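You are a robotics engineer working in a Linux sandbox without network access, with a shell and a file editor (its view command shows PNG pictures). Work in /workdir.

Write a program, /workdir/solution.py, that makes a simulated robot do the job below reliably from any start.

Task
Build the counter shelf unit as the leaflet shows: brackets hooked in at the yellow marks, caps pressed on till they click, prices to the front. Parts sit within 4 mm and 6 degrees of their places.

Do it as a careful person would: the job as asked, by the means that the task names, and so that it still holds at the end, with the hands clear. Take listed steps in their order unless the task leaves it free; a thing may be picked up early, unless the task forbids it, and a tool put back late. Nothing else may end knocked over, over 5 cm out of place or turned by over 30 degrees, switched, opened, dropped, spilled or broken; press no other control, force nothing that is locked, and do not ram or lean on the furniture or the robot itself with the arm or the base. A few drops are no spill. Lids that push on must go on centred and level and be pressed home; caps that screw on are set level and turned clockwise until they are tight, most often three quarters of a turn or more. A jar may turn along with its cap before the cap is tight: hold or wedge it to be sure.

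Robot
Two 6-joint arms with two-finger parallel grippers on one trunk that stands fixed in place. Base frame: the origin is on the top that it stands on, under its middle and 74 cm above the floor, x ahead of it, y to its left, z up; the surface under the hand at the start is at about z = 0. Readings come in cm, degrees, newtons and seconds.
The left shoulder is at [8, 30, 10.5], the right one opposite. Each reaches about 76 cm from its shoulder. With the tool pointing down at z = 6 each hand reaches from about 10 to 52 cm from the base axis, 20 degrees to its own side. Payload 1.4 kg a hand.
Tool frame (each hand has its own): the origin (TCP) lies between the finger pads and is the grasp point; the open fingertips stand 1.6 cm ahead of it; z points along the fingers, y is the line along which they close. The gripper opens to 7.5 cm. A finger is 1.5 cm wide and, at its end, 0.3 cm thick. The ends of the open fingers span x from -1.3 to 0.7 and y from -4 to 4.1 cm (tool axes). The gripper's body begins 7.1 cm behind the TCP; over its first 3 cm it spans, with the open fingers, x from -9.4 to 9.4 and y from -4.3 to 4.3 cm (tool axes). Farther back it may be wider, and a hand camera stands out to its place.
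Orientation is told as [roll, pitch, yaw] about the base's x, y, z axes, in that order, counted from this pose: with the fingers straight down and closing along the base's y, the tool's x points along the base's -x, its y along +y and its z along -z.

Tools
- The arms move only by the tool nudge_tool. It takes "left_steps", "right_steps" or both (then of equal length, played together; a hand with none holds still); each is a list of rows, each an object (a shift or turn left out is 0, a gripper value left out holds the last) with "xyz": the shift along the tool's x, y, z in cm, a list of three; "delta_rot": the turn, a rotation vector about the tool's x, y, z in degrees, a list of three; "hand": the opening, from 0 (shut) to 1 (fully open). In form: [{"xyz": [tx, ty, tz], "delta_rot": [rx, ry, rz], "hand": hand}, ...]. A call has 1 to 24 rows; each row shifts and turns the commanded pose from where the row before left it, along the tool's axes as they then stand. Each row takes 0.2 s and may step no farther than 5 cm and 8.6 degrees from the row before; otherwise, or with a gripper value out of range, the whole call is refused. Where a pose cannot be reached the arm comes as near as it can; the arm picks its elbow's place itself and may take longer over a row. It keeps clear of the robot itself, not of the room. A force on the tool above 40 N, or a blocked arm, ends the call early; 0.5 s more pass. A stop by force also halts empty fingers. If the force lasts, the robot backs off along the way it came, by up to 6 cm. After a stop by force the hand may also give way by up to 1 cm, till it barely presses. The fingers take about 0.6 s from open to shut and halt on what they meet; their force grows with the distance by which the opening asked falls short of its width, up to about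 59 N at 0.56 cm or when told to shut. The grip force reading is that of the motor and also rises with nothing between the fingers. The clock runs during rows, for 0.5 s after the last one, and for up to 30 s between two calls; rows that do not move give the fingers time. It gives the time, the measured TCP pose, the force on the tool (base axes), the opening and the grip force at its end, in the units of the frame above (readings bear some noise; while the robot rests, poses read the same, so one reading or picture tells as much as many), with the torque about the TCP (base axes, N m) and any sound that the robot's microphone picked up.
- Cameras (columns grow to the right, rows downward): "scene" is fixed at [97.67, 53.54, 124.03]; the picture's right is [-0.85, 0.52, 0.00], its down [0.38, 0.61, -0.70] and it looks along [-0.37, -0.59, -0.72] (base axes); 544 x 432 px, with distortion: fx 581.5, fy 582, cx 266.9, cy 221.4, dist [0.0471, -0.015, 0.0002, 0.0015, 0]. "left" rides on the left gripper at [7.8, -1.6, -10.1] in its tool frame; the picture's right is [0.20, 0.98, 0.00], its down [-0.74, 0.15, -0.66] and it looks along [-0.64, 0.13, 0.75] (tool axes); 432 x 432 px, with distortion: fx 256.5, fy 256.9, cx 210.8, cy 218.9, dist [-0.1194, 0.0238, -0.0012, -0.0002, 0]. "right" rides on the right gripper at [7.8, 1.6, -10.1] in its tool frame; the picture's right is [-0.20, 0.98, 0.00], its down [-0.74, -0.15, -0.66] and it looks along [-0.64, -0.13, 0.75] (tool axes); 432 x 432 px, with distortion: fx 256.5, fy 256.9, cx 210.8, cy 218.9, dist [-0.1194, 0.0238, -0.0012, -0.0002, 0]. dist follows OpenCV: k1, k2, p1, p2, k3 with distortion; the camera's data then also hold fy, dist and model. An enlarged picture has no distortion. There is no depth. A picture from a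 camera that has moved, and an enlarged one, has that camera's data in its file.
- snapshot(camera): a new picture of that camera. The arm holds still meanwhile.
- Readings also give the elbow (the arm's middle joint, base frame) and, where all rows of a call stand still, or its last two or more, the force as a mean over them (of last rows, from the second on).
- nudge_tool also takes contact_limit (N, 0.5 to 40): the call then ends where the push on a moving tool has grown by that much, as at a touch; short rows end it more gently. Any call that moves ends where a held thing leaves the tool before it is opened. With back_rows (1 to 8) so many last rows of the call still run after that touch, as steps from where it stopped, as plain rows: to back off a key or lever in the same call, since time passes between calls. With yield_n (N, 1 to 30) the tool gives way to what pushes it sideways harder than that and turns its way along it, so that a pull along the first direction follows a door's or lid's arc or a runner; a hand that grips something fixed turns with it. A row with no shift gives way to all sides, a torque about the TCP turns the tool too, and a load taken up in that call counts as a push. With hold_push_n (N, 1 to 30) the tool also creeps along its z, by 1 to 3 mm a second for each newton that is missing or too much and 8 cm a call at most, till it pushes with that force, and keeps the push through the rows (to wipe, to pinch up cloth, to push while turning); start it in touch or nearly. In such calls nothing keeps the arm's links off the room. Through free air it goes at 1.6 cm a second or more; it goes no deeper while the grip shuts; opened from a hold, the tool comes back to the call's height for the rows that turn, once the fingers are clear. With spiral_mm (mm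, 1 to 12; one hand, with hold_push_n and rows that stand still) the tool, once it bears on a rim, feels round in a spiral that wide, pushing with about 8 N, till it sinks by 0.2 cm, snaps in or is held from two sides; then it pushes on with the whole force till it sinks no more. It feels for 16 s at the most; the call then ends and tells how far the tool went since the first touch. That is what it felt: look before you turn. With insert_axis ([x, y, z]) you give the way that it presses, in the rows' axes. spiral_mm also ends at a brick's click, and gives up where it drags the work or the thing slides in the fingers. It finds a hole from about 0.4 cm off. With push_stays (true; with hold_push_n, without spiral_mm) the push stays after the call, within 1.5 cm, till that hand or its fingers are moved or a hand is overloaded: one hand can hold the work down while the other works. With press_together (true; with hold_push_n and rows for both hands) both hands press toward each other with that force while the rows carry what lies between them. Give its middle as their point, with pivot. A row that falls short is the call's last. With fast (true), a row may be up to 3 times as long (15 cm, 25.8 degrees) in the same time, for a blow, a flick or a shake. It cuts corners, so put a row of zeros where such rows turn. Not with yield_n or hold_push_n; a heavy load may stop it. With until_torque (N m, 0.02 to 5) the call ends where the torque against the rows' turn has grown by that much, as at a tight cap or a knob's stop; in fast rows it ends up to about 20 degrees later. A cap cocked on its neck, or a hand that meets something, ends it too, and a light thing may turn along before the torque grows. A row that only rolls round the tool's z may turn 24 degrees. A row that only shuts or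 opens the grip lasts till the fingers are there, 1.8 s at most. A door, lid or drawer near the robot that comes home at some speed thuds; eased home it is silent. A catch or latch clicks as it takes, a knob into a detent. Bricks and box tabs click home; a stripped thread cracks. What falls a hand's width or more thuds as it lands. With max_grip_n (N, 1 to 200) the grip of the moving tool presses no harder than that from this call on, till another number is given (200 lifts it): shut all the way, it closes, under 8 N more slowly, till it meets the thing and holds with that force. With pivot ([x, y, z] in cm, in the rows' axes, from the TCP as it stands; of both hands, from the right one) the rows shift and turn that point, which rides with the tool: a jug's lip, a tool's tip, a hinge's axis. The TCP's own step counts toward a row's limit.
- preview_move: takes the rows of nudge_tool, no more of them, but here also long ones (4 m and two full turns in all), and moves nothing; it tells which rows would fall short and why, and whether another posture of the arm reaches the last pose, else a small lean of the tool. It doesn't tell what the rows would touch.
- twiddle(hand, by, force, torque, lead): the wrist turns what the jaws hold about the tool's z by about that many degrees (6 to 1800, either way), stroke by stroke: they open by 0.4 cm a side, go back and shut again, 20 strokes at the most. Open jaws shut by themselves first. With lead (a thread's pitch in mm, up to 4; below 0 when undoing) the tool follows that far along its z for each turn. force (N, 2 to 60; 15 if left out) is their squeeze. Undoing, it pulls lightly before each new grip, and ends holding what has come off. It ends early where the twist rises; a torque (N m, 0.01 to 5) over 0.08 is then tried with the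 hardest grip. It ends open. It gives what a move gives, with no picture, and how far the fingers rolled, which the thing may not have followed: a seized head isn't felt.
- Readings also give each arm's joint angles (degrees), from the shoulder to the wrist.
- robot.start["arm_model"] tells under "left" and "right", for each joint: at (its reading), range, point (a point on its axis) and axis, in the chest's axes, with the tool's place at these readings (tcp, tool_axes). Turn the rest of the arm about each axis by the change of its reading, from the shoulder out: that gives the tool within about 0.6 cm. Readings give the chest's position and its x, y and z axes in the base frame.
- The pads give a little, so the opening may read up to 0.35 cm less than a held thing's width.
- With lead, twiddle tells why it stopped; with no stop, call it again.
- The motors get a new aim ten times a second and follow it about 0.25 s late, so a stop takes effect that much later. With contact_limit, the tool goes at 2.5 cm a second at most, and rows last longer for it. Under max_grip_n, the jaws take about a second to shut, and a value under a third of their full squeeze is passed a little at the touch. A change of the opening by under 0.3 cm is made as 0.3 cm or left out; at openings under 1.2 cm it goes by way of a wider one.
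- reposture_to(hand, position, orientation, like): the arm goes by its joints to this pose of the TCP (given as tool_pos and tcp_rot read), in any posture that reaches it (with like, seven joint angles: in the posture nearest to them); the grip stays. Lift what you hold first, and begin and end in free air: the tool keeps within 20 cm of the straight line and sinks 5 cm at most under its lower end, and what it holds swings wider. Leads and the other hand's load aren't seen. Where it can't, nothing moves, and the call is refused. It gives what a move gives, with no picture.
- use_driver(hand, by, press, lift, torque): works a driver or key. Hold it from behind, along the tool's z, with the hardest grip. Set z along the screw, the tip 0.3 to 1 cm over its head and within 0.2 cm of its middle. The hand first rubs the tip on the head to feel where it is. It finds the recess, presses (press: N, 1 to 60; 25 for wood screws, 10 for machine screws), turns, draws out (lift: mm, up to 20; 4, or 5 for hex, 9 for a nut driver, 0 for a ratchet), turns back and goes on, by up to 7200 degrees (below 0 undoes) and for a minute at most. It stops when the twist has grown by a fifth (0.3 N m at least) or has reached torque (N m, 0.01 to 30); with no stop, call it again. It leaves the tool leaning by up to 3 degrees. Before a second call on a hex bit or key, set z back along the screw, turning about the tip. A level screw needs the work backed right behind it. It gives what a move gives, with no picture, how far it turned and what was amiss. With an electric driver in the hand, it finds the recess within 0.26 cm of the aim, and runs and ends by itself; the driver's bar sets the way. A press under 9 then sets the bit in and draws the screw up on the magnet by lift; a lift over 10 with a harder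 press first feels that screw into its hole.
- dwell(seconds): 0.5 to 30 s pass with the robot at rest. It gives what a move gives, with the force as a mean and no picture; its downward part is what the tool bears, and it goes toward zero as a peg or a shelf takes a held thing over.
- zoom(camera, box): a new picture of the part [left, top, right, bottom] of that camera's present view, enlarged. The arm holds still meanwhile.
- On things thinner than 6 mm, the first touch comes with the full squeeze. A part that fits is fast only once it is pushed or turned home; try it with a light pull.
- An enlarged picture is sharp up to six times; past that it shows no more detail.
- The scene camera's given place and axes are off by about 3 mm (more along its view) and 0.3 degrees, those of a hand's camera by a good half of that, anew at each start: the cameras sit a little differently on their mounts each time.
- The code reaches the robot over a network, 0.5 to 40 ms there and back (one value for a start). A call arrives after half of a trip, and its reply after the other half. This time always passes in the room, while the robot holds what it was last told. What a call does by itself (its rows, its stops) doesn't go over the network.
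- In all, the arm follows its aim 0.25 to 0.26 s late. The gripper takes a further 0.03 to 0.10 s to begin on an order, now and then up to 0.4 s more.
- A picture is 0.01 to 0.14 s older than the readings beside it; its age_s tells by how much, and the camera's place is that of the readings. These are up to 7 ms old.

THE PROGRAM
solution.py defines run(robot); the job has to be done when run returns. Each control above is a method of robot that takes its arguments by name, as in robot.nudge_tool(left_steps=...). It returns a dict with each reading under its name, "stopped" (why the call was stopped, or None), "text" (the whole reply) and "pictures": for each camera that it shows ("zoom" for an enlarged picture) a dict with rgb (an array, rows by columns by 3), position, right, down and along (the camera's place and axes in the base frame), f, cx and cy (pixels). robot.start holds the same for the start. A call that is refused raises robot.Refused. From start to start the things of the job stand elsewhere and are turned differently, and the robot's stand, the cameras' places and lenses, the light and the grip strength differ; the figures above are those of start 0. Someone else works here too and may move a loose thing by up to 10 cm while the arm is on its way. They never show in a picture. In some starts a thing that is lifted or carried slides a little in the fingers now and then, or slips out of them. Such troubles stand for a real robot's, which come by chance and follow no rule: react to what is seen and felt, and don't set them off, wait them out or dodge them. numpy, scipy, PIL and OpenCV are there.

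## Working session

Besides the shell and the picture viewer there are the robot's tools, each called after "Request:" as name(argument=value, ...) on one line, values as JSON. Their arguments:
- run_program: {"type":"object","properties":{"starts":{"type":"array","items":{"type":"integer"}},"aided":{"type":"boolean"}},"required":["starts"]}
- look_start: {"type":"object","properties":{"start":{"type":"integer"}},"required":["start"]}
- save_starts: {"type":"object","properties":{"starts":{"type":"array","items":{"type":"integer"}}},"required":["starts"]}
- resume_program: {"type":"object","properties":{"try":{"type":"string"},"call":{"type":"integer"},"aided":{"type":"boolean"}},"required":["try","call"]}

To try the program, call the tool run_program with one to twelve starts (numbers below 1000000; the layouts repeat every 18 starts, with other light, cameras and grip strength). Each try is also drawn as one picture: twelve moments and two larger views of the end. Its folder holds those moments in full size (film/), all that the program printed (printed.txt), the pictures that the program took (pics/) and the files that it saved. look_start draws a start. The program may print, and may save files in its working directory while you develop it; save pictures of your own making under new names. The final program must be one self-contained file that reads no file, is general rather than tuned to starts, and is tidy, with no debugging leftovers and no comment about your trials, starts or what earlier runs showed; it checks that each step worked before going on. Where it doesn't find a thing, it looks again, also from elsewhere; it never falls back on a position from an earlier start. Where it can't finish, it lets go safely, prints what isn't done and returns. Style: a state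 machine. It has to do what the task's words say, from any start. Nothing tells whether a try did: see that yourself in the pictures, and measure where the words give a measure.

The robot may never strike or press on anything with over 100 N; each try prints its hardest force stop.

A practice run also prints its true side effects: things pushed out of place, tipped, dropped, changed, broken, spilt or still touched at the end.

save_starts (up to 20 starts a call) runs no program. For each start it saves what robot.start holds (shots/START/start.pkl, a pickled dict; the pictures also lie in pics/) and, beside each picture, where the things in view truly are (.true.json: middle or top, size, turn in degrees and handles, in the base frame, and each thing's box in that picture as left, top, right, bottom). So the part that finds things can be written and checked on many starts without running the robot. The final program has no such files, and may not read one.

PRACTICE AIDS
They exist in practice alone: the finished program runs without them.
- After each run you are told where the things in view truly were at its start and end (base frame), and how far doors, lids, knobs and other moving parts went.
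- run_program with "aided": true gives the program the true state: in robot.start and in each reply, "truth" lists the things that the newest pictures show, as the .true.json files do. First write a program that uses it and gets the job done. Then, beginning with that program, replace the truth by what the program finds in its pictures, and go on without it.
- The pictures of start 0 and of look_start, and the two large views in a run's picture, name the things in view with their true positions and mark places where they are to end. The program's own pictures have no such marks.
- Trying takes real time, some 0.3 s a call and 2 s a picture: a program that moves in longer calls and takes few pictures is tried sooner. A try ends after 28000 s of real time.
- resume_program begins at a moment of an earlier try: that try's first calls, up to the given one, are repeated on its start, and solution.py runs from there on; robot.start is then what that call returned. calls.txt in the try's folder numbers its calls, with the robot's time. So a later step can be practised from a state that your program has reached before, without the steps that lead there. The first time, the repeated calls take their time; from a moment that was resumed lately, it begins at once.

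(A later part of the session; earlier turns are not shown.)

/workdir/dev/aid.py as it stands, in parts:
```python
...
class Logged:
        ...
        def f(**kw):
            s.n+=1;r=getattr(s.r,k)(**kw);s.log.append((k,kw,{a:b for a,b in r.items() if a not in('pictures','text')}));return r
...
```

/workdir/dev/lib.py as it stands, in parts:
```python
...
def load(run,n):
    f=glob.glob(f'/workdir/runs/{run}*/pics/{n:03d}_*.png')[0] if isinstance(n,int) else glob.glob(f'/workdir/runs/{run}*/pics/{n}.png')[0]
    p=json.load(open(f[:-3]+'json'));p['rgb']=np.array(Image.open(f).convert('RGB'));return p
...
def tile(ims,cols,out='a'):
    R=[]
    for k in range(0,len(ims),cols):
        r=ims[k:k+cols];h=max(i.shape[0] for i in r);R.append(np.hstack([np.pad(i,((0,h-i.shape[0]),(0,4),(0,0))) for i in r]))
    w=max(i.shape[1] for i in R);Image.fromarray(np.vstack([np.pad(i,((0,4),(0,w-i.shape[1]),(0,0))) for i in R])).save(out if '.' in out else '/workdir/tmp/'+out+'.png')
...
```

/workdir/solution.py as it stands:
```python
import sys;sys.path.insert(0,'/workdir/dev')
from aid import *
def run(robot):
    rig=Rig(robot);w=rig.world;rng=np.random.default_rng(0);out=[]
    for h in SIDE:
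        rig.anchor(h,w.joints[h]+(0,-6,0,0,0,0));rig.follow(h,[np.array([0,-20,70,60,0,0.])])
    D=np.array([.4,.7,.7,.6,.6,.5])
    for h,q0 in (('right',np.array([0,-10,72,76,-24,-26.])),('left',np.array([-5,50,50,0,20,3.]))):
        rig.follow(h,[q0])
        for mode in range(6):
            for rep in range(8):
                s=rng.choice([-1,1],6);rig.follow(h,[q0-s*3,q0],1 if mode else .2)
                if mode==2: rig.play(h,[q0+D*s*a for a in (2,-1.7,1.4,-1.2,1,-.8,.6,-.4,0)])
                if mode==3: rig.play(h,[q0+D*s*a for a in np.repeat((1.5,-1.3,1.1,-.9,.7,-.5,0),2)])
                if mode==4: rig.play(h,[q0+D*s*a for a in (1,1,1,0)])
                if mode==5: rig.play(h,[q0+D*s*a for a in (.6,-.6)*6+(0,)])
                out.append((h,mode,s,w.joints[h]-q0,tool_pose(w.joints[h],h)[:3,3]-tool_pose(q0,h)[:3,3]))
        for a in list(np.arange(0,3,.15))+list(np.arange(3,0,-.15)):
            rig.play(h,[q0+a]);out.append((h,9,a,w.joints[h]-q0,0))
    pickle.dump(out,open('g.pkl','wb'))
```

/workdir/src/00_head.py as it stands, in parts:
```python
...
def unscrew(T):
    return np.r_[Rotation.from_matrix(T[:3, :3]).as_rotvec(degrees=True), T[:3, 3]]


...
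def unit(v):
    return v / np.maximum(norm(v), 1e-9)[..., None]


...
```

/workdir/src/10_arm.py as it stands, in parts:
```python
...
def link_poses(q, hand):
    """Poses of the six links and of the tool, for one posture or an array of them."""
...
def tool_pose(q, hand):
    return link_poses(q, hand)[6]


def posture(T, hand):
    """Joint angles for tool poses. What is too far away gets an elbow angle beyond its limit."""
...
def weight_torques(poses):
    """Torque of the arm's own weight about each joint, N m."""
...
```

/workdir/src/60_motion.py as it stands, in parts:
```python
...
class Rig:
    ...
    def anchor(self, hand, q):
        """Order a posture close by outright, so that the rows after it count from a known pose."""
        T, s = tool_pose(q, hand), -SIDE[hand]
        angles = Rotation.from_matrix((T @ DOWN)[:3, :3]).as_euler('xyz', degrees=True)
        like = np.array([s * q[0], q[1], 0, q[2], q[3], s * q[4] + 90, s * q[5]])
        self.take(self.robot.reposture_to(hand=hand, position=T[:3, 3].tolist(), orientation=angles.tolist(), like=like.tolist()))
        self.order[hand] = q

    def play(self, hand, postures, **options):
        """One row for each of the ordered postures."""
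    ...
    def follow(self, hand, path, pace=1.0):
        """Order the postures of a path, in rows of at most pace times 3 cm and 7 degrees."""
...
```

```bash
cd /workdir/dev && cat > t.py <<'E'
from aid import *
out=pickle.load(open('../runs/013_start0/g.pkl','rb'))
for h in SIDE:
    for m in range(6):
        R=[o for o in out if o[:2]==(h,m)];s=np.array([o[2] for o in R]);e=np.array([o[3] for o in R]);p=np.array([o[4] for o in R])
        F=[np.linalg.lstsq(np.c_[np.ones(8),-s[:,j]],e[:,j],rcond=None) for j in range(6)]
        print(h,m,'bias',np.array([f[0][0] for f in F]),'d',np.array([f[0][1] for f in F]),'res',np.array([np.sqrt(f[1].sum()/6) for f in F]),'pos sd',p.std(0))
ims=[]
for h in SIDE:
    R=[o for o in out if o[:2]==(h,9)]
    for j in range(6):
        im=np.full((260,260,3),255,np.uint8);P=np.array([(o[2],o[3][j]) for o in R]);px=lambda P:np.c_[P[:,0]*60+40,220-P[:,1]*60].astype(np.int32)
        cv2.polylines(im,[px(np.array([[0,0],[3,3.]]))],False,(200,200,200));cv2.polylines(im,[px(P)],False,(0,0,0),1,cv2.LINE_AA);ims.append(im)
tile(ims,6)
E
python t.py
```

```text
Traceback (most recent call last):
  File "/workdir/dev/t.py", line 2, in <module>
    out=pickle.load(open('../runs/013_start0/g.pkl','rb'))
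                    ~~~~^^^^^^^^^^^^^^^^^^^^^^^^^^^^^^^^^
FileNotFoundError: [Errno 2] No such file or directory: '../runs/013_start0/g.pkl'
```

View /workdir/tmp/a.png

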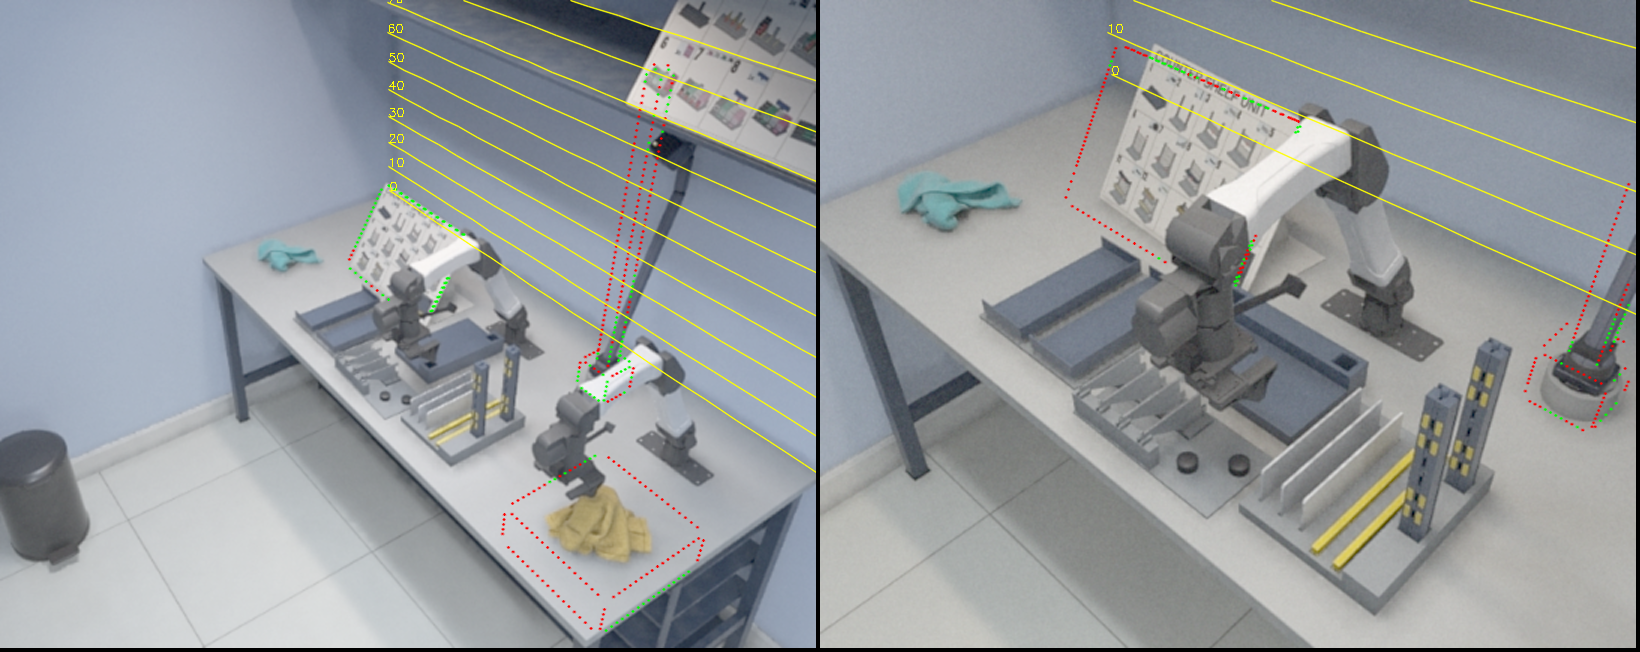

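```bash
cd /workdir && sed -i 's/(2,-1.7,1.4,-1.2,1,-.8,.6,-.4,0)/(1.5,-1.35,1.2,-1.05,.9,-.75,.6,-.4,0)/' solution.py && sed -i 's/013_start0/014_start0/' dev/t.py
```

```text
(no output)
```

Request:
run_program(starts=[0], aided=true)

```text
start 0: the program ran to its end; ended at 392 s after 248 calls; force stops 0; side effects: none; picture: runs/014_start0/film.png
truly, at the start (base frame, cm): shelf unit base middle [32.8, -36.5, 2.6], turned 90.0 degrees; slotted upright middle [43.5, -1.8, 13.9], turned 90.0 degrees; slotted upright middle [33.5, -1.8, 13.9], turned 90.0 degrees; back panel middle [41.5, -18.9, 3.9], turned 180.0 degrees; back panel middle [41.5, -15.6, 3.9], turned 180.0 degrees; back panel middle [41.5, -12.3, 3.9], turned 180.0 degrees; shelf bracket middle [50.9, -48.2, 3.5], turned 90.0 degrees; shelf bracket middle [50.9, -44.0, 3.5], turned 90.0 degrees; small shelf middle [41.5, -71.7, 2.3], turned 180.0 degrees; price rail middle [41.5, -9.0, 1.7], turned -180.0 degrees; shelf bracket middle [50.9, -39.8, 3.5], turned 90.0 degrees; shelf bracket middle [50.9, -35.6, 3.5], turned 90.0 degrees; small shelf middle [41.5, -59.3, 2.3], turned -180.0 degrees; price rail middle [41.5, -5.8, 1.7], turned -180.0 degrees; post cap middle [52.5, -31.6, 1.3], turned 1.0 degrees; post cap middle [47.6, -26.4, 1.3], turned -16.0 degrees
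truly, at the end (base frame, cm): shelf unit base middle [32.8, -36.5, 2.6], turned 90.0 degrees; slotted upright middle [43.5, -1.8, 13.9], turned 90.0 degrees; slotted upright middle [33.5, -1.8, 13.9], turned 90.0 degrees; back panel middle [41.5, -18.9, 3.9], turned 180.0 degrees; back panel middle [41.5, -15.6, 3.9], turned 180.0 degrees; back panel middle [41.5, -12.3, 3.9], turned 180.0 degrees; shelf bracket middle [50.9, -48.2, 3.5], turned 90.0 degrees; shelf bracket middle [50.9, -44.0, 3.5], turned 90.0 degrees; small shelf middle [41.5, -71.7, 2.3], turned 180.0 degrees; price rail middle [41.5, -9.0, 1.7], turned -180.0 degrees; shelf bracket middle [50.9, -39.8, 3.5], turned 90.0 degrees; shelf bracket middle [50.9, -35.6, 3.5], turned 90.0 degrees; small shelf middle [41.5, -59.3, 2.3], turned -180.0 degrees; price rail middle [41.5, -5.8, 1.7], turned -180.0 degrees; post cap middle [52.5, -31.6, 1.3], turned 1.0 degrees; post cap middle [47.6, -26.4, 1.3], turned -16.0 degrees
```

```bash
cd /workdir/dev && python t.py
```

```text
right 0 bias [-0.06  0.02  0.18  0.06  0.02 -0.01] d [0.28 0.4  0.47 0.51 0.24 0.36] res [0.14 0.29 0.35 0.33 0.15 0.23] pos sd [0.26 0.18 0.39]
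right 1 bias [-0.1  -0.49  0.34  0.01  0.05 -0.05] d [0.21 0.05 0.22 0.5  0.42 0.37] res [0.51 0.36 0.61 0.46 0.4  0.51] pos sd [0.25 0.14 0.28]
right 2 bias [-0.08 -0.08 -0.01 -0.03  0.04 -0.07] d [ 0.02  0.04 -0.31  0.06  0.1   0.02] res [0.2  0.15 0.21 0.17 0.14 0.23] pos sd [0.07 0.07 0.1 ]
right 3 bias [-0.07 -0.03  0.19 -0.04  0.06 -0.14] d [ 0.08  0.1   0.14  0.01  0.14 -0.11] res [0.22 0.1  0.22 0.31 0.1  0.11] pos sd [0.09 0.09 0.1 ]
right 4 bias [0.02 0.06 0.01 0.   0.02 0.04] d [-0.03 -0.11 -0.01 -0.1  -0.21  0.02] res [0.29 0.24 0.42 0.21 0.19 0.18] pos sd [0.13 0.07 0.14]
right 5 bias [ 0.06 -0.22  0.53 -0.21  0.08  0.01] d [ 0.06  0.04  0.1   0.22 -0.01  0.03] res [0.15 0.18 0.37 0.22 0.11 0.08] pos sd [0.05 0.05 0.08]
left 0 bias [-0.07 -0.06  0.54 -0.25 -0.14 -0.12] d [0.27 1.03 0.31 0.29 0.33 0.41] res [0.06 0.23 0.49 0.34 0.22 0.07] pos sd [0.2  0.35 1.31]
left 1 bias [-0.09  0.07  0.58 -0.36 -0.14 -0.05] d [0.33 1.25 0.97 0.51 0.31 0.41] res [0.16 0.21 0.52 0.47 0.26 0.21] pos sd [0.18 0.38 0.91]
left 2 bias [-0.04 -0.04  0.35 -0.05 -0.01 -0.05] d [-0.02  0.35  0.25 -0.05  0.06  0.04] res [0.09 0.2  0.49 0.35 0.12 0.03] pos sd [0.08 0.09 0.43]
left 3 bias [ 0.02  0.23 -0.03 -0.04  0.06 -0.04] d [-0.03  0.26 -0.63  0.27  0.01  0.05] res [0.08 0.11 0.83 0.43 0.09 0.11] pos sd [0.1  0.09 0.49]
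left 4 bias [-0.07  0.1   0.03  0.09 -0.02 -0.08] d [-0.07  0.12 -0.03 -0.06 -0.07  0.01] res [0.09 0.42 1.09 0.57 0.16 0.06] pos sd [0.1  0.09 0.55]
left 5 bias [ 0.04  0.23 -0.08  0.17 -0.1  -0.07] d [0.06 0.47 0.03 0.16 0.15 0.09] res [0.07 0.22 0.52 0.08 0.15 0.1 ] pos sd [0.08 0.1  0.54]
```

View /workdir/tmp/a.png

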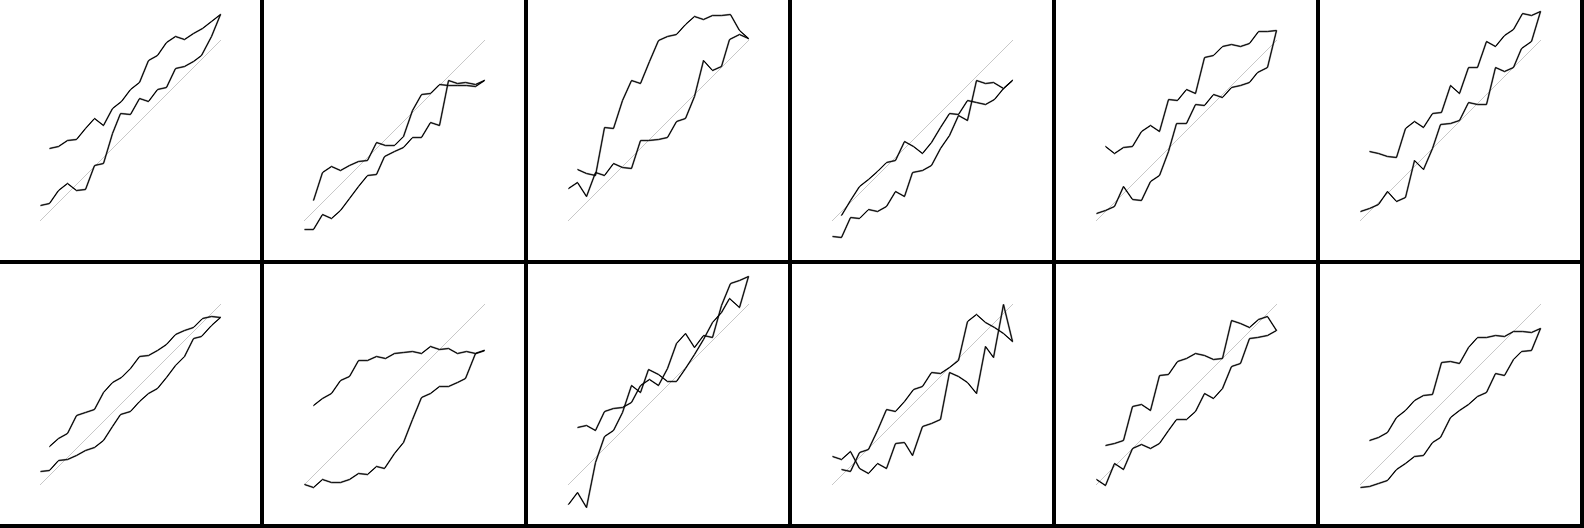

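```bash
cd /workdir/dev && cat > t.py <<'E'
from aid import *
out=pickle.load(open('../runs/014_start0/g.pkl','rb'))
q0=np.array([0,-10,72,76,-24,-26.])
for m in (1,2,5):
  for o in out:
    if o[:2]==('right',m): print(m,o[2],o[3],unscrew(inv(tool_pose(q0,'right'))@tool_pose(q0+o[3],'right')))
E
python t.py; sed -n 5,30p ../runs/014_start0/calls.txt | tr '\n' ';'
```

```text
1 [-1  1  1 -1 -1  1] [ 0.26 -0.08 -0.92  0.71  0.51 -0.44] [ 0.39 -0.02 -0.73 -0.13  0.07 -0.38]
1 [ 1  1 -1  1  1  1] [-0.2  -0.08  0.4  -0.35  0.07 -0.18] [ 0.22  0.01 -0.05  0.08 -0.16  0.08]
1 [ 1  1  1 -1  1 -1] [ 0.08 -0.84  0.48 -0.25  0.08  0.67] [ 0.26 -0.47  0.37  0.01  0.22 -0.28]
1 [ 1  1  1  1 -1 -1] [-0.37 -0.84 -0.45 -0.17  0.24  0.47] [ 1.07 -1.08  0.13 -0.27 -0.06 -0.68]
1 [-1 -1  1  1 -1  1] [ 0.76 -0.64  0.82 -0.68  0.74  0.19] [ 0.31 -0.11 -0.52  0.01  0.21  0.05]
1 [ 1 -1  1  1 -1 -1] [-0.21 -0.24  0.45 -0.77  0.41  0.25] [ 0.74 -0.28  0.16 -0.02 -0.27  0.02]
1 [ 1  1  1 -1  1 -1] [-0.86 -0.85  0.34  0.46 -0.8  -0.13] [-0.06 -0.37  0.44  0.23  0.1  -0.49]
1 [-1  1 -1 -1  1  1] [-0.68 -0.54  0.71  1.15 -0.85 -1.29] [-0.8   0.71 -0.27  0.64  0.2  -0.21]
2 [-1 -1 -1  1 -1  1] [-0.07  0.01 -0.32  0.22  0.18 -0.13] [ 0.25  0.01 -0.12 -0.03 -0.06 -0.13]
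2 [-1 -1  1  1 -1 -1] [-0.05  0.04  0.1  -0.33 -0.08  0.2 ] [ 0.04 -0.18  0.16 -0.07 -0.06  0.07]
2 [ 1 -1  1 -1  1 -1] [-0.17  0.06  0.28 -0.04 -0.07 -0.09] [-0.06  0.22  0.15  0.13 -0.08  0.11]
2 [ 1  1  1 -1  1 -1] [-0.44 -0.08  0.23 -0.02 -0.25 -0.47] [ 0.05  0.01 -0.12  0.12 -0.15 -0.02]
2 [ 1 -1  1 -1  1 -1] [-0.03  0.14  0.03  0.07  0.04 -0.04] [-0.03  0.22  0.08  0.07 -0.04  0.08]
2 [ 1  1  1 -1  1  1] [ 0.06 -0.16  0.34  0.08  0.02  0.02] [-0.13  0.22  0.08  0.15  0.09  0.03]
2 [ 1 -1  1  1 -1 -1] [ 0.18 -0.28  0.63 -0.11  0.29  0.17] [0.04 0.32 0.15 0.21 0.08 0.08]
2 [ 1 -1  1  1  1  1] [-0.16 -0.18  0.49 -0.14 -0.06 -0.16] [-0.01  0.12  0.02  0.16 -0.04  0.05]
5 [ 1 -1 -1 -1  1  1] [-0.14 -0.02  0.37 -0.04 -0.08 -0.01] [-0.09  0.22  0.22  0.16 -0.04  0.1 ]
5 [-1  1  1 -1 -1 -1] [-0.13 -0.26  0.06  0.21  0.   -0.08] [ 0.09  0.02  0.02  0.09  0.03 -0.16]
5 [-1  1 -1 -1 -1 -1] [ 0.13 -0.03  0.17  0.19  0.11  0.03] [-0.13  0.32  0.08  0.13  0.09  0.05]
5 [ 1 -1  1  1  1  1] [-0.02 -0.18  0.54 -0.25  0.06 -0.11] [ 0.02  0.11 -0.05  0.13 -0.02  0.09]
5 [ 1  1 -1  1 -1 -1] [ 0.09 -0.55  1.09 -0.67  0.04  0.06] [ 0.02 -0.09 -0.05  0.16  0.07  0.12]
5 [-1 -1 -1  1  1  1] [ 0.26 -0.35  0.95 -0.49  0.29  0.08] [ 0.02  0.21 -0.06  0.19  0.07  0.19]
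5 [ 1  1  1 -1 -1  1] [ 0.09 -0.3   0.7  -0.33  0.13 -0.02] [ 0.02  0.11 -0.05  0.15  0.04  0.1 ]
5 [-1  1 -1  1  1 -1] [ 0.24 -0.17  0.57 -0.31  0.12  0.14] [-0.11  0.12  0.02  0.09  0.09  0.15]
5 9.0 s nudge_tool;6 11.9 s nudge_tool;7 14.8 s nudge_tool;8 18.3 s nudge_tool;9 20.4 s nudge_tool;10 23.8 s nudge_tool;11 27.3 s nudge_tool;12 30.8 s nudge_tool;13 33.7 s nudge_tool;14 34.8 s nudge_tool;15 35.7 s nudge_tool;16 36.9 s nudge_tool;17 38.2 s nudge_tool;18 39.2 s nudge_tool;19 40.4 s nudge_tool;20 41.5 s nudge_tool;21 42.6 s nudge_tool;22 43.7 s nudge_tool;23 46.0 s nudge_tool;24 47.0 s nudge_tool;25 49.3 s nudge_tool;26 50.3 s nudge_tool;27 52.6 s nudge_tool;28 53.7 s nudge_tool;29 56.0 s nudge_tool;30 56.9 s nudge_tool;
```

```bash
cd /workdir && cat > solution.py <<'E'
import sys;sys.path.insert(0,'/workdir/dev')
from aid import *
def run(robot):
    out=[]
    try: go(robot,out)
    finally: pickle.dump(out,open('g.pkl','wb'))
def go(robot,out):
    rig=Rig(robot);w=rig.world;rng=np.random.default_rng(0)
    for h in SIDE:
        rig.anchor(h,w.joints[h]+(0,-6,0,0,0,0));rig.follow(h,[np.array([0,-20,70,60,0,0.])])
    for p,(h,q0) in enumerate((('right',[0,-10,72,76,-24,-26]),('right',[0,-35,115,65,20,20]),('right',[0,20,60,78,0,0]),('left',[5,45,55,0,20,3]))):
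        q0=np.array(q0,float);rig.follow(h,[q0]);T0=tool_pose(q0,h)
        D=np.array([.28,.3,.3,.35,.25,.35])+np.array([0,.09,.04,.1,.1,0])*np.abs(weight_torques(link_poses(q0,h)))
        for mode in range(5):
            last=q0
            for rep in range(11):
                q=posture(at(*unit(rng.normal(size=3)))@T0,h) if rep%2==0 else q0
                way=np.r_[np.linspace(last,q,7)[1:],[q]*3];s=np.sign(q-w.joints[h]);alt=np.r_[(-1)**np.arange(8),0][:,None]
                rig.play(h,way+[0,D*s*abs(alt),D*alt*.8,D*alt*(1,1,-1,1,-1,1),D*s*(alt>0)*1.1][mode])
                out.append((p,mode,h,q,s,w.joints[h].copy(),D));last=q
E
```

```text
(no output)
```

Request:
run_program(starts=[0,3,13], aided=true)

```text
start 0: the program ran to its end; ended at 528 s after 228 calls; force stops 0; side effects: none; picture: runs/015_start0/film.png
truly, at the start (base frame, cm): shelf unit base middle [32.8, -36.5, 2.6], turned 90.0 degrees; slotted upright middle [43.5, -1.8, 13.9], turned 90.0 degrees; slotted upright middle [33.5, -1.8, 13.9], turned 90.0 degrees; back panel middle [41.5, -18.9, 3.9], turned 180.0 degrees; back panel middle [41.5, -15.6, 3.9], turned 180.0 degrees; back panel middle [41.5, -12.3, 3.9], turned 180.0 degrees; shelf bracket middle [50.9, -48.2, 3.5], turned 90.0 degrees; shelf bracket middle [50.9, -44.0, 3.5], turned 90.0 degrees; small shelf middle [41.5, -71.7, 2.3], turned 180.0 degrees; price rail middle [41.5, -9.0, 1.7], turned -180.0 degrees; shelf bracket middle [50.9, -39.8, 3.5], turned 90.0 degrees; shelf bracket middle [50.9, -35.6, 3.5], turned 90.0 degrees; small shelf middle [41.5, -59.3, 2.3], turned -180.0 degrees; price rail middle [41.5, -5.8, 1.7], turned -180.0 degrees; post cap middle [52.5, -31.6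, 1.3], turned 1.0 degrees; post cap middle [47.6, -26.4, 1.3], turned -16.0 degrees
truly, at the end (base frame, cm): shelf unit base middle [32.8, -36.5, 2.6], turned 90.0 degrees; slotted upright middle [43.5, -1.8, 13.9], turned 90.0 degrees; slotted upright middle [33.5, -1.8, 13.9], turned 90.0 degrees; back panel middle [41.5, -18.9, 3.9], turned 180.0 degrees; back panel middle [41.5, -15.6, 3.9], turned 180.0 degrees; back panel middle [41.5, -12.3, 3.9], turned 180.0 degrees; shelf bracket middle [50.9, -48.2, 3.5], turned 90.0 degrees; shelf bracket middle [50.9, -44.0, 3.5], turned 90.0 degrees; small shelf middle [41.5, -71.7, 2.3], turned 180.0 degrees; price rail middle [41.5, -9.0, 1.7], turned -180.0 degrees; shelf bracket middle [50.9, -39.8, 3.5], turned 90.0 degrees; shelf bracket middle [50.9, -35.6, 3.5], turned 90.0 degrees; small shelf middle [41.5, -59.3, 2.3], turned -180.0 degrees; price rail middle [41.5, -5.8, 1.7], turned -180.0 degrees; post cap middle [52.5, -31.6, 1.3], turned 1.0 degrees; post cap middle [47.6, -26.4, 1.3], turned -16.0 degrees

start 3: the program ran to its end; ended at 531 s after 228 calls; force stops 0; side effects: none; picture: runs/015_start3/film.png
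truly, at the start (base frame, cm): shelf unit base middle [22.8, -41.5, 2.6], turned 90.0 degrees; slotted upright middle [33.5, -6.8, 13.9], turned 90.0 degrees; slotted upright middle [23.5, -6.8, 13.9], turned 90.0 degrees; back panel middle [31.5, -23.9, 3.9], turned 180.0 degrees; back panel middle [31.5, -20.6, 3.9], turned 180.0 degrees; back panel middle [31.5, -17.3, 3.9], turned 180.0 degrees; shelf bracket middle [40.9, -53.2, 3.5], turned 90.0 degrees; shelf bracket middle [40.9, -49.0, 3.5], turned 90.0 degrees; small shelf middle [31.5, -76.7, 2.3], turned 180.0 degrees; price rail middle [31.5, -14.0, 1.7], turned -180.0 degrees; shelf bracket middle [40.9, -44.8, 3.5], turned 90.0 degrees; shelf bracket middle [40.9, -40.6, 3.5], turned 90.0 degrees; small shelf middle [31.5, -64.3, 2.3], turned -180.0 degrees; price rail middle [31.5, -10.8, 1.7], turned -180.0 degrees; post cap middle [34.8, -35.4, 1.3], turned -147.0 degrees; post cap middle [40.7, -29.4, 1.3], turned 137.0 degrees
truly, at the end (base frame, cm): shelf unit base middle [22.8, -41.5, 2.6], turned 90.0 degrees; slotted upright middle [33.5, -6.8, 13.9], turned 90.0 degrees; slotted upright middle [23.5, -6.8, 13.9], turned 90.0 degrees; back panel middle [31.5, -23.9, 3.9], turned 180.0 degrees; back panel middle [31.5, -20.6, 3.9], turned 180.0 degrees; back panel middle [31.5, -17.3, 3.9], turned 180.0 degrees; shelf bracket middle [40.9, -53.2, 3.5], turned 90.0 degrees; shelf bracket middle [40.9, -49.0, 3.5], turned 90.0 degrees; small shelf middle [31.5, -76.7, 2.3], turned 180.0 degrees; price rail middle [31.5, -14.0, 1.7], turned -180.0 degrees; shelf bracket middle [40.9, -44.8, 3.5], turned 90.0 degrees; shelf bracket middle [40.9, -40.6, 3.5], turned 90.0 degrees; small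 shelf middle [31.5, -64.3, 2.3], turned -180.0 degrees; price rail middle [31.5, -10.8, 1.7], turned -180.0 degrees; post cap middle [34.8, -35.4, 1.3], turned -147.0 degrees; post cap middle [40.7, -29.4, 1.3], turned 137.0 degrees

start 13: the program ran to its end; ended at 533 s after 228 calls; force stops 0; side effects: none; picture: runs/015_start13/film.png
truly, at the start (base frame, cm): shelf unit base middle [27.8, -36.5, 2.6], turned 90.0 degrees; slotted upright middle [38.3, -2.2, 13.9], turned 90.0 degrees; slotted upright middle [28.3, -2.2, 13.9], turned 90.0 degrees; back panel middle [36.4, -19.3, 3.9], turned -180.0 degrees; back panel middle [36.4, -16.0, 3.9], turned -180.0 degrees; back panel middle [36.4, -12.7, 3.9], turned -180.0 degrees; shelf bracket middle [45.9, -48.2, 3.5], turned 90.0 degrees; shelf bracket middle [45.9, -44.0, 3.5], turned 90.0 degrees; small shelf middle [36.5, -71.7, 2.3], turned 180.0 degrees; price rail middle [36.3, -9.4, 1.7], turned -180.0 degrees; shelf bracket middle [45.9, -39.8, 3.5], turned 90.0 degrees; shelf bracket middle [45.9, -35.6, 3.5], turned 90.0 degrees; small shelf middle [36.5, -59.3, 2.3], turned -180.0 degrees; price rail middle [36.3, -6.2, 1.7], turned -180.0 degrees; post cap middle [48.3, -30.8, 1.3], turned 168.0 degrees; post cap middle [43.9, -25.5, 1.3], turned 90.0 degrees
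truly, at the end (base frame, cm): shelf unit base middle [27.8, -36.5, 2.6], turned 90.0 degrees; slotted upright middle [38.3, -2.2, 13.9], turned 90.0 degrees; slotted upright middle [28.3, -2.2, 13.9], turned 90.0 degrees; back panel middle [36.4, -19.3, 3.9], turned -180.0 degrees; back panel middle [36.4, -16.0, 3.9], turned -180.0 degrees; back panel middle [36.4, -12.7, 3.9], turned -180.0 degrees; shelf bracket middle [45.9, -48.2, 3.5], turned 90.0 degrees; shelf bracket middle [45.9, -44.0, 3.5], turned 90.0 degrees; small shelf middle [36.5, -71.7, 2.3], turned 180.0 degrees; price rail middle [36.3, -9.4, 1.7], turned -180.0 degrees; shelf bracket middle [45.9, -39.8, 3.5], turned 90.0 degrees; shelf bracket middle [45.9, -35.6, 3.5], turned 90.0 degrees; small shelf middle [36.5, -59.3, 2.3], turned -180.0 degrees; price rail middle [36.3, -6.2, 1.7], turned -180.0 degrees; post cap middle [48.3, -30.8, 1.3], turned 168.0 degrees; post cap middle [43.9, -25.5, 1.3], turned 90.0 degrees
```

```bash
cd /workdir/dev && cat > t.py <<'E'
from aid import *
for f in sorted(glob.glob('../runs/015*/g.pkl')):
  out=pickle.load(open(f,'rb'));print(f)
  for p in range(4):
    for m in range(5):
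        R=[o for o in out if o[:2]==(p,m)][1:];h=R[0][2];s=np.array([o[4] for o in R]);e=np.array([o[5]-o[3] for o in R])
        X=np.array([np.r_[unscrew(tool_pose(o[5],h)@inv(tool_pose(o[3],h)))[:3],tool_pose(o[5],h)[:3,3]-tool_pose(o[3],h)[:3,3]] for o in R])
        F=[np.linalg.lstsq(np.c_[np.ones(len(s)),-s[:,j]],e[:,j],rcond=None) for j in range(6)]
        print(p,m,'sd',X.std(0),*(['d',np.array([f[0][1] for f in F]),R[0][6]] if m==0 else ['mean',X.mean(0)[3:]] if m==2 else []))
E
python t.py
```

```text
../runs/015_start0/g.pkl
0 0 sd [0.07 0.31 0.27 0.22 0.09 0.15] d [0.27 0.37 0.55 0.53 0.33 0.33] [0.28 0.6  0.49 0.47 0.26 0.35]
0 1 sd [0.12 0.29 0.13 0.05 0.06 0.14]
0 2 sd [0.07 0.21 0.07 0.1  0.09 0.13] mean [-0.08 -0.01  0.05]
0 3 sd [0.06 0.13 0.13 0.08 0.11 0.09]
0 4 sd [0.09 0.25 0.15 0.07 0.06 0.11]
1 0 sd [0.13 0.3  0.27 0.18 0.06 0.25] d [0.25 0.17 0.5  0.56 0.4  0.37] [0.28 0.38 0.52 0.45 0.26 0.35]
1 1 sd [0.12 0.15 0.12 0.08 0.06 0.1 ]
1 2 sd [0.08 0.21 0.07 0.07 0.06 0.11] mean [-0.12  0.09  0.03]
1 3 sd [0.12 0.17 0.12 0.05 0.05 0.18]
1 4 sd [0.11 0.25 0.14 0.12 0.06 0.13]
2 0 sd [0.13 0.33 0.17 0.17 0.15 0.22] d [0.18 0.54 0.45 0.48 0.17 0.37] [0.28 1.02 0.51 0.43 0.25 0.35]
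2 1 sd [0.15 0.28 0.15 0.08 0.06 0.15]
2 2 sd [0.09 0.23 0.16 0.11 0.09 0.13] mean [-0.16  0.18  0.03]
2 3 sd [0.06 0.16 0.17 0.1  0.1  0.11]
2 4 sd [0.07 0.2  0.13 0.07 0.08 0.11]
3 0 sd [0.09 1.03 0.09 0.18 0.15 0.93] d [0.16 0.99 0.53 0.64 0.26 0.17] [0.28 1.4  0.56 0.5  0.25 0.35]
3 1 sd [0.05 0.16 0.13 0.08 0.12 0.21]
3 2 sd [0.07 0.44 0.12 0.12 0.21 0.5 ] mean [-0.12  0.04 -0.01]
3 3 sd [0.09 0.37 0.09 0.12 0.19 0.31]
3 4 sd [0.1  0.37 0.09 0.09 0.07 0.25]
../runs/015_start13/g.pkl
0 0 sd [0.14 0.36 0.29 0.24 0.05 0.15] d [0.2  0.39 0.46 0.52 0.36 0.36] [0.28 0.6  0.49 0.47 0.26 0.35]
0 1 sd [0.14 0.3  0.15 0.06 0.05 0.1 ]
0 2 sd [0.12 0.19 0.11 0.11 0.07 0.07] mean [-0.02  0.01  0.12]
0 3 sd [0.11 0.19 0.14 0.12 0.05 0.09]
0 4 sd [0.15 0.34 0.19 0.06 0.06 0.13]
1 0 sd [0.19 0.37 0.28 0.16 0.08 0.24] d [0.15 0.09 0.45 0.42 0.38 0.28] [0.28 0.38 0.52 0.45 0.26 0.35]
1 1 sd [0.17 0.27 0.19 0.11 0.08 0.09]
1 2 sd [0.11 0.32 0.22 0.12 0.09 0.13] mean [-0.17  0.08  0.05]
1 3 sd [0.12 0.1  0.11 0.08 0.06 0.15]
1 4 sd [0.19 0.11 0.15 0.05 0.09 0.1 ]
2 0 sd [0.15 0.43 0.19 0.12 0.13 0.21] d [0.14 0.58 0.32 0.39 0.28 0.23] [0.28 1.02 0.51 0.43 0.25 0.35]
2 1 sd [0.15 0.39 0.13 0.06 0.06 0.21]
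2 2 sd [0.08 0.3  0.15 0.05 0.1  0.18] mean [-0.17  0.18  0.04]
2 3 sd [0.16 0.18 0.14 0.11 0.07 0.1 ]
2 4 sd [0.18 0.14 0.11 0.11 0.06 0.12]
3 0 sd [0.08 1.01 0.1  0.2  0.12 0.98] d [0.15 1.06 0.93 0.86 0.24 0.13] [0.28 1.4  0.56 0.5  0.25 0.35]
3 1 sd [0.06 0.22 0.12 0.07 0.1  0.22]
3 2 sd [0.06 0.18 0.15 0.08 0.08 0.22] mean [-0.01  0.02 -0.34]
3 3 sd [0.07 0.25 0.13 0.08 0.15 0.29]
3 4 sd [0.1  0.13 0.08 0.1  0.08 0.13]
../runs/015_start3/g.pkl
0 0 sd [0.1  0.3  0.24 0.2  0.06 0.15] d [0.26 0.32 0.45 0.48 0.38 0.34] [0.28 0.6  0.49 0.47 0.26 0.35]
0 1 sd [0.15 0.26 0.18 0.07 0.06 0.08]
0 2 sd [0.08 0.18 0.11 0.09 0.05 0.12] mean [-0.03  0.    0.04]
0 3 sd [0.11 0.08 0.08 0.08 0.08 0.06]
0 4 sd [0.14 0.33 0.16 0.1  0.04 0.1 ]
1 0 sd [0.14 0.3  0.24 0.16 0.07 0.26] d [0.37 0.16 0.55 0.58 0.45 0.44] [0.28 0.38 0.52 0.45 0.26 0.35]
1 1 sd [0.12 0.19 0.13 0.1  0.06 0.04]
1 2 sd [0.1  0.24 0.09 0.08 0.05 0.12] mean [-0.12  0.12  0.08]
1 3 sd [0.13 0.24 0.1  0.08 0.04 0.2 ]
1 4 sd [0.13 0.15 0.24 0.09 0.06 0.15]
2 0 sd [0.12 0.36 0.14 0.18 0.17 0.18] d [0.21 0.62 0.39 0.29 0.27 0.28] [0.28 1.02 0.51 0.43 0.25 0.35]
2 1 sd [0.1  0.44 0.1  0.07 0.07 0.28]
2 2 sd [0.1  0.25 0.1  0.12 0.13 0.15] mean [-0.17  0.22  0.06]
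2 3 sd [0.08 0.17 0.1  0.07 0.12 0.1 ]
2 4 sd [0.08 0.2  0.09 0.06 0.07 0.15]
3 0 sd [0.08 0.96 0.11 0.2  0.14 0.95] d [0.12 0.99 0.71 0.66 0.24 0.15] [0.28 1.4  0.56 0.5  0.25 0.35]
3 1 sd [0.08 0.28 0.12 0.08 0.15 0.29]
3 2 sd [0.08 0.44 0.11 0.17 0.19 0.44] mean [ 0.04 -0.04 -0.24]
3 3 sd [0.06 0.26 0.15 0.11 0.11 0.28]
3 4 sd [0.06 0.39 0.14 0.05 0.1  0.31]
```

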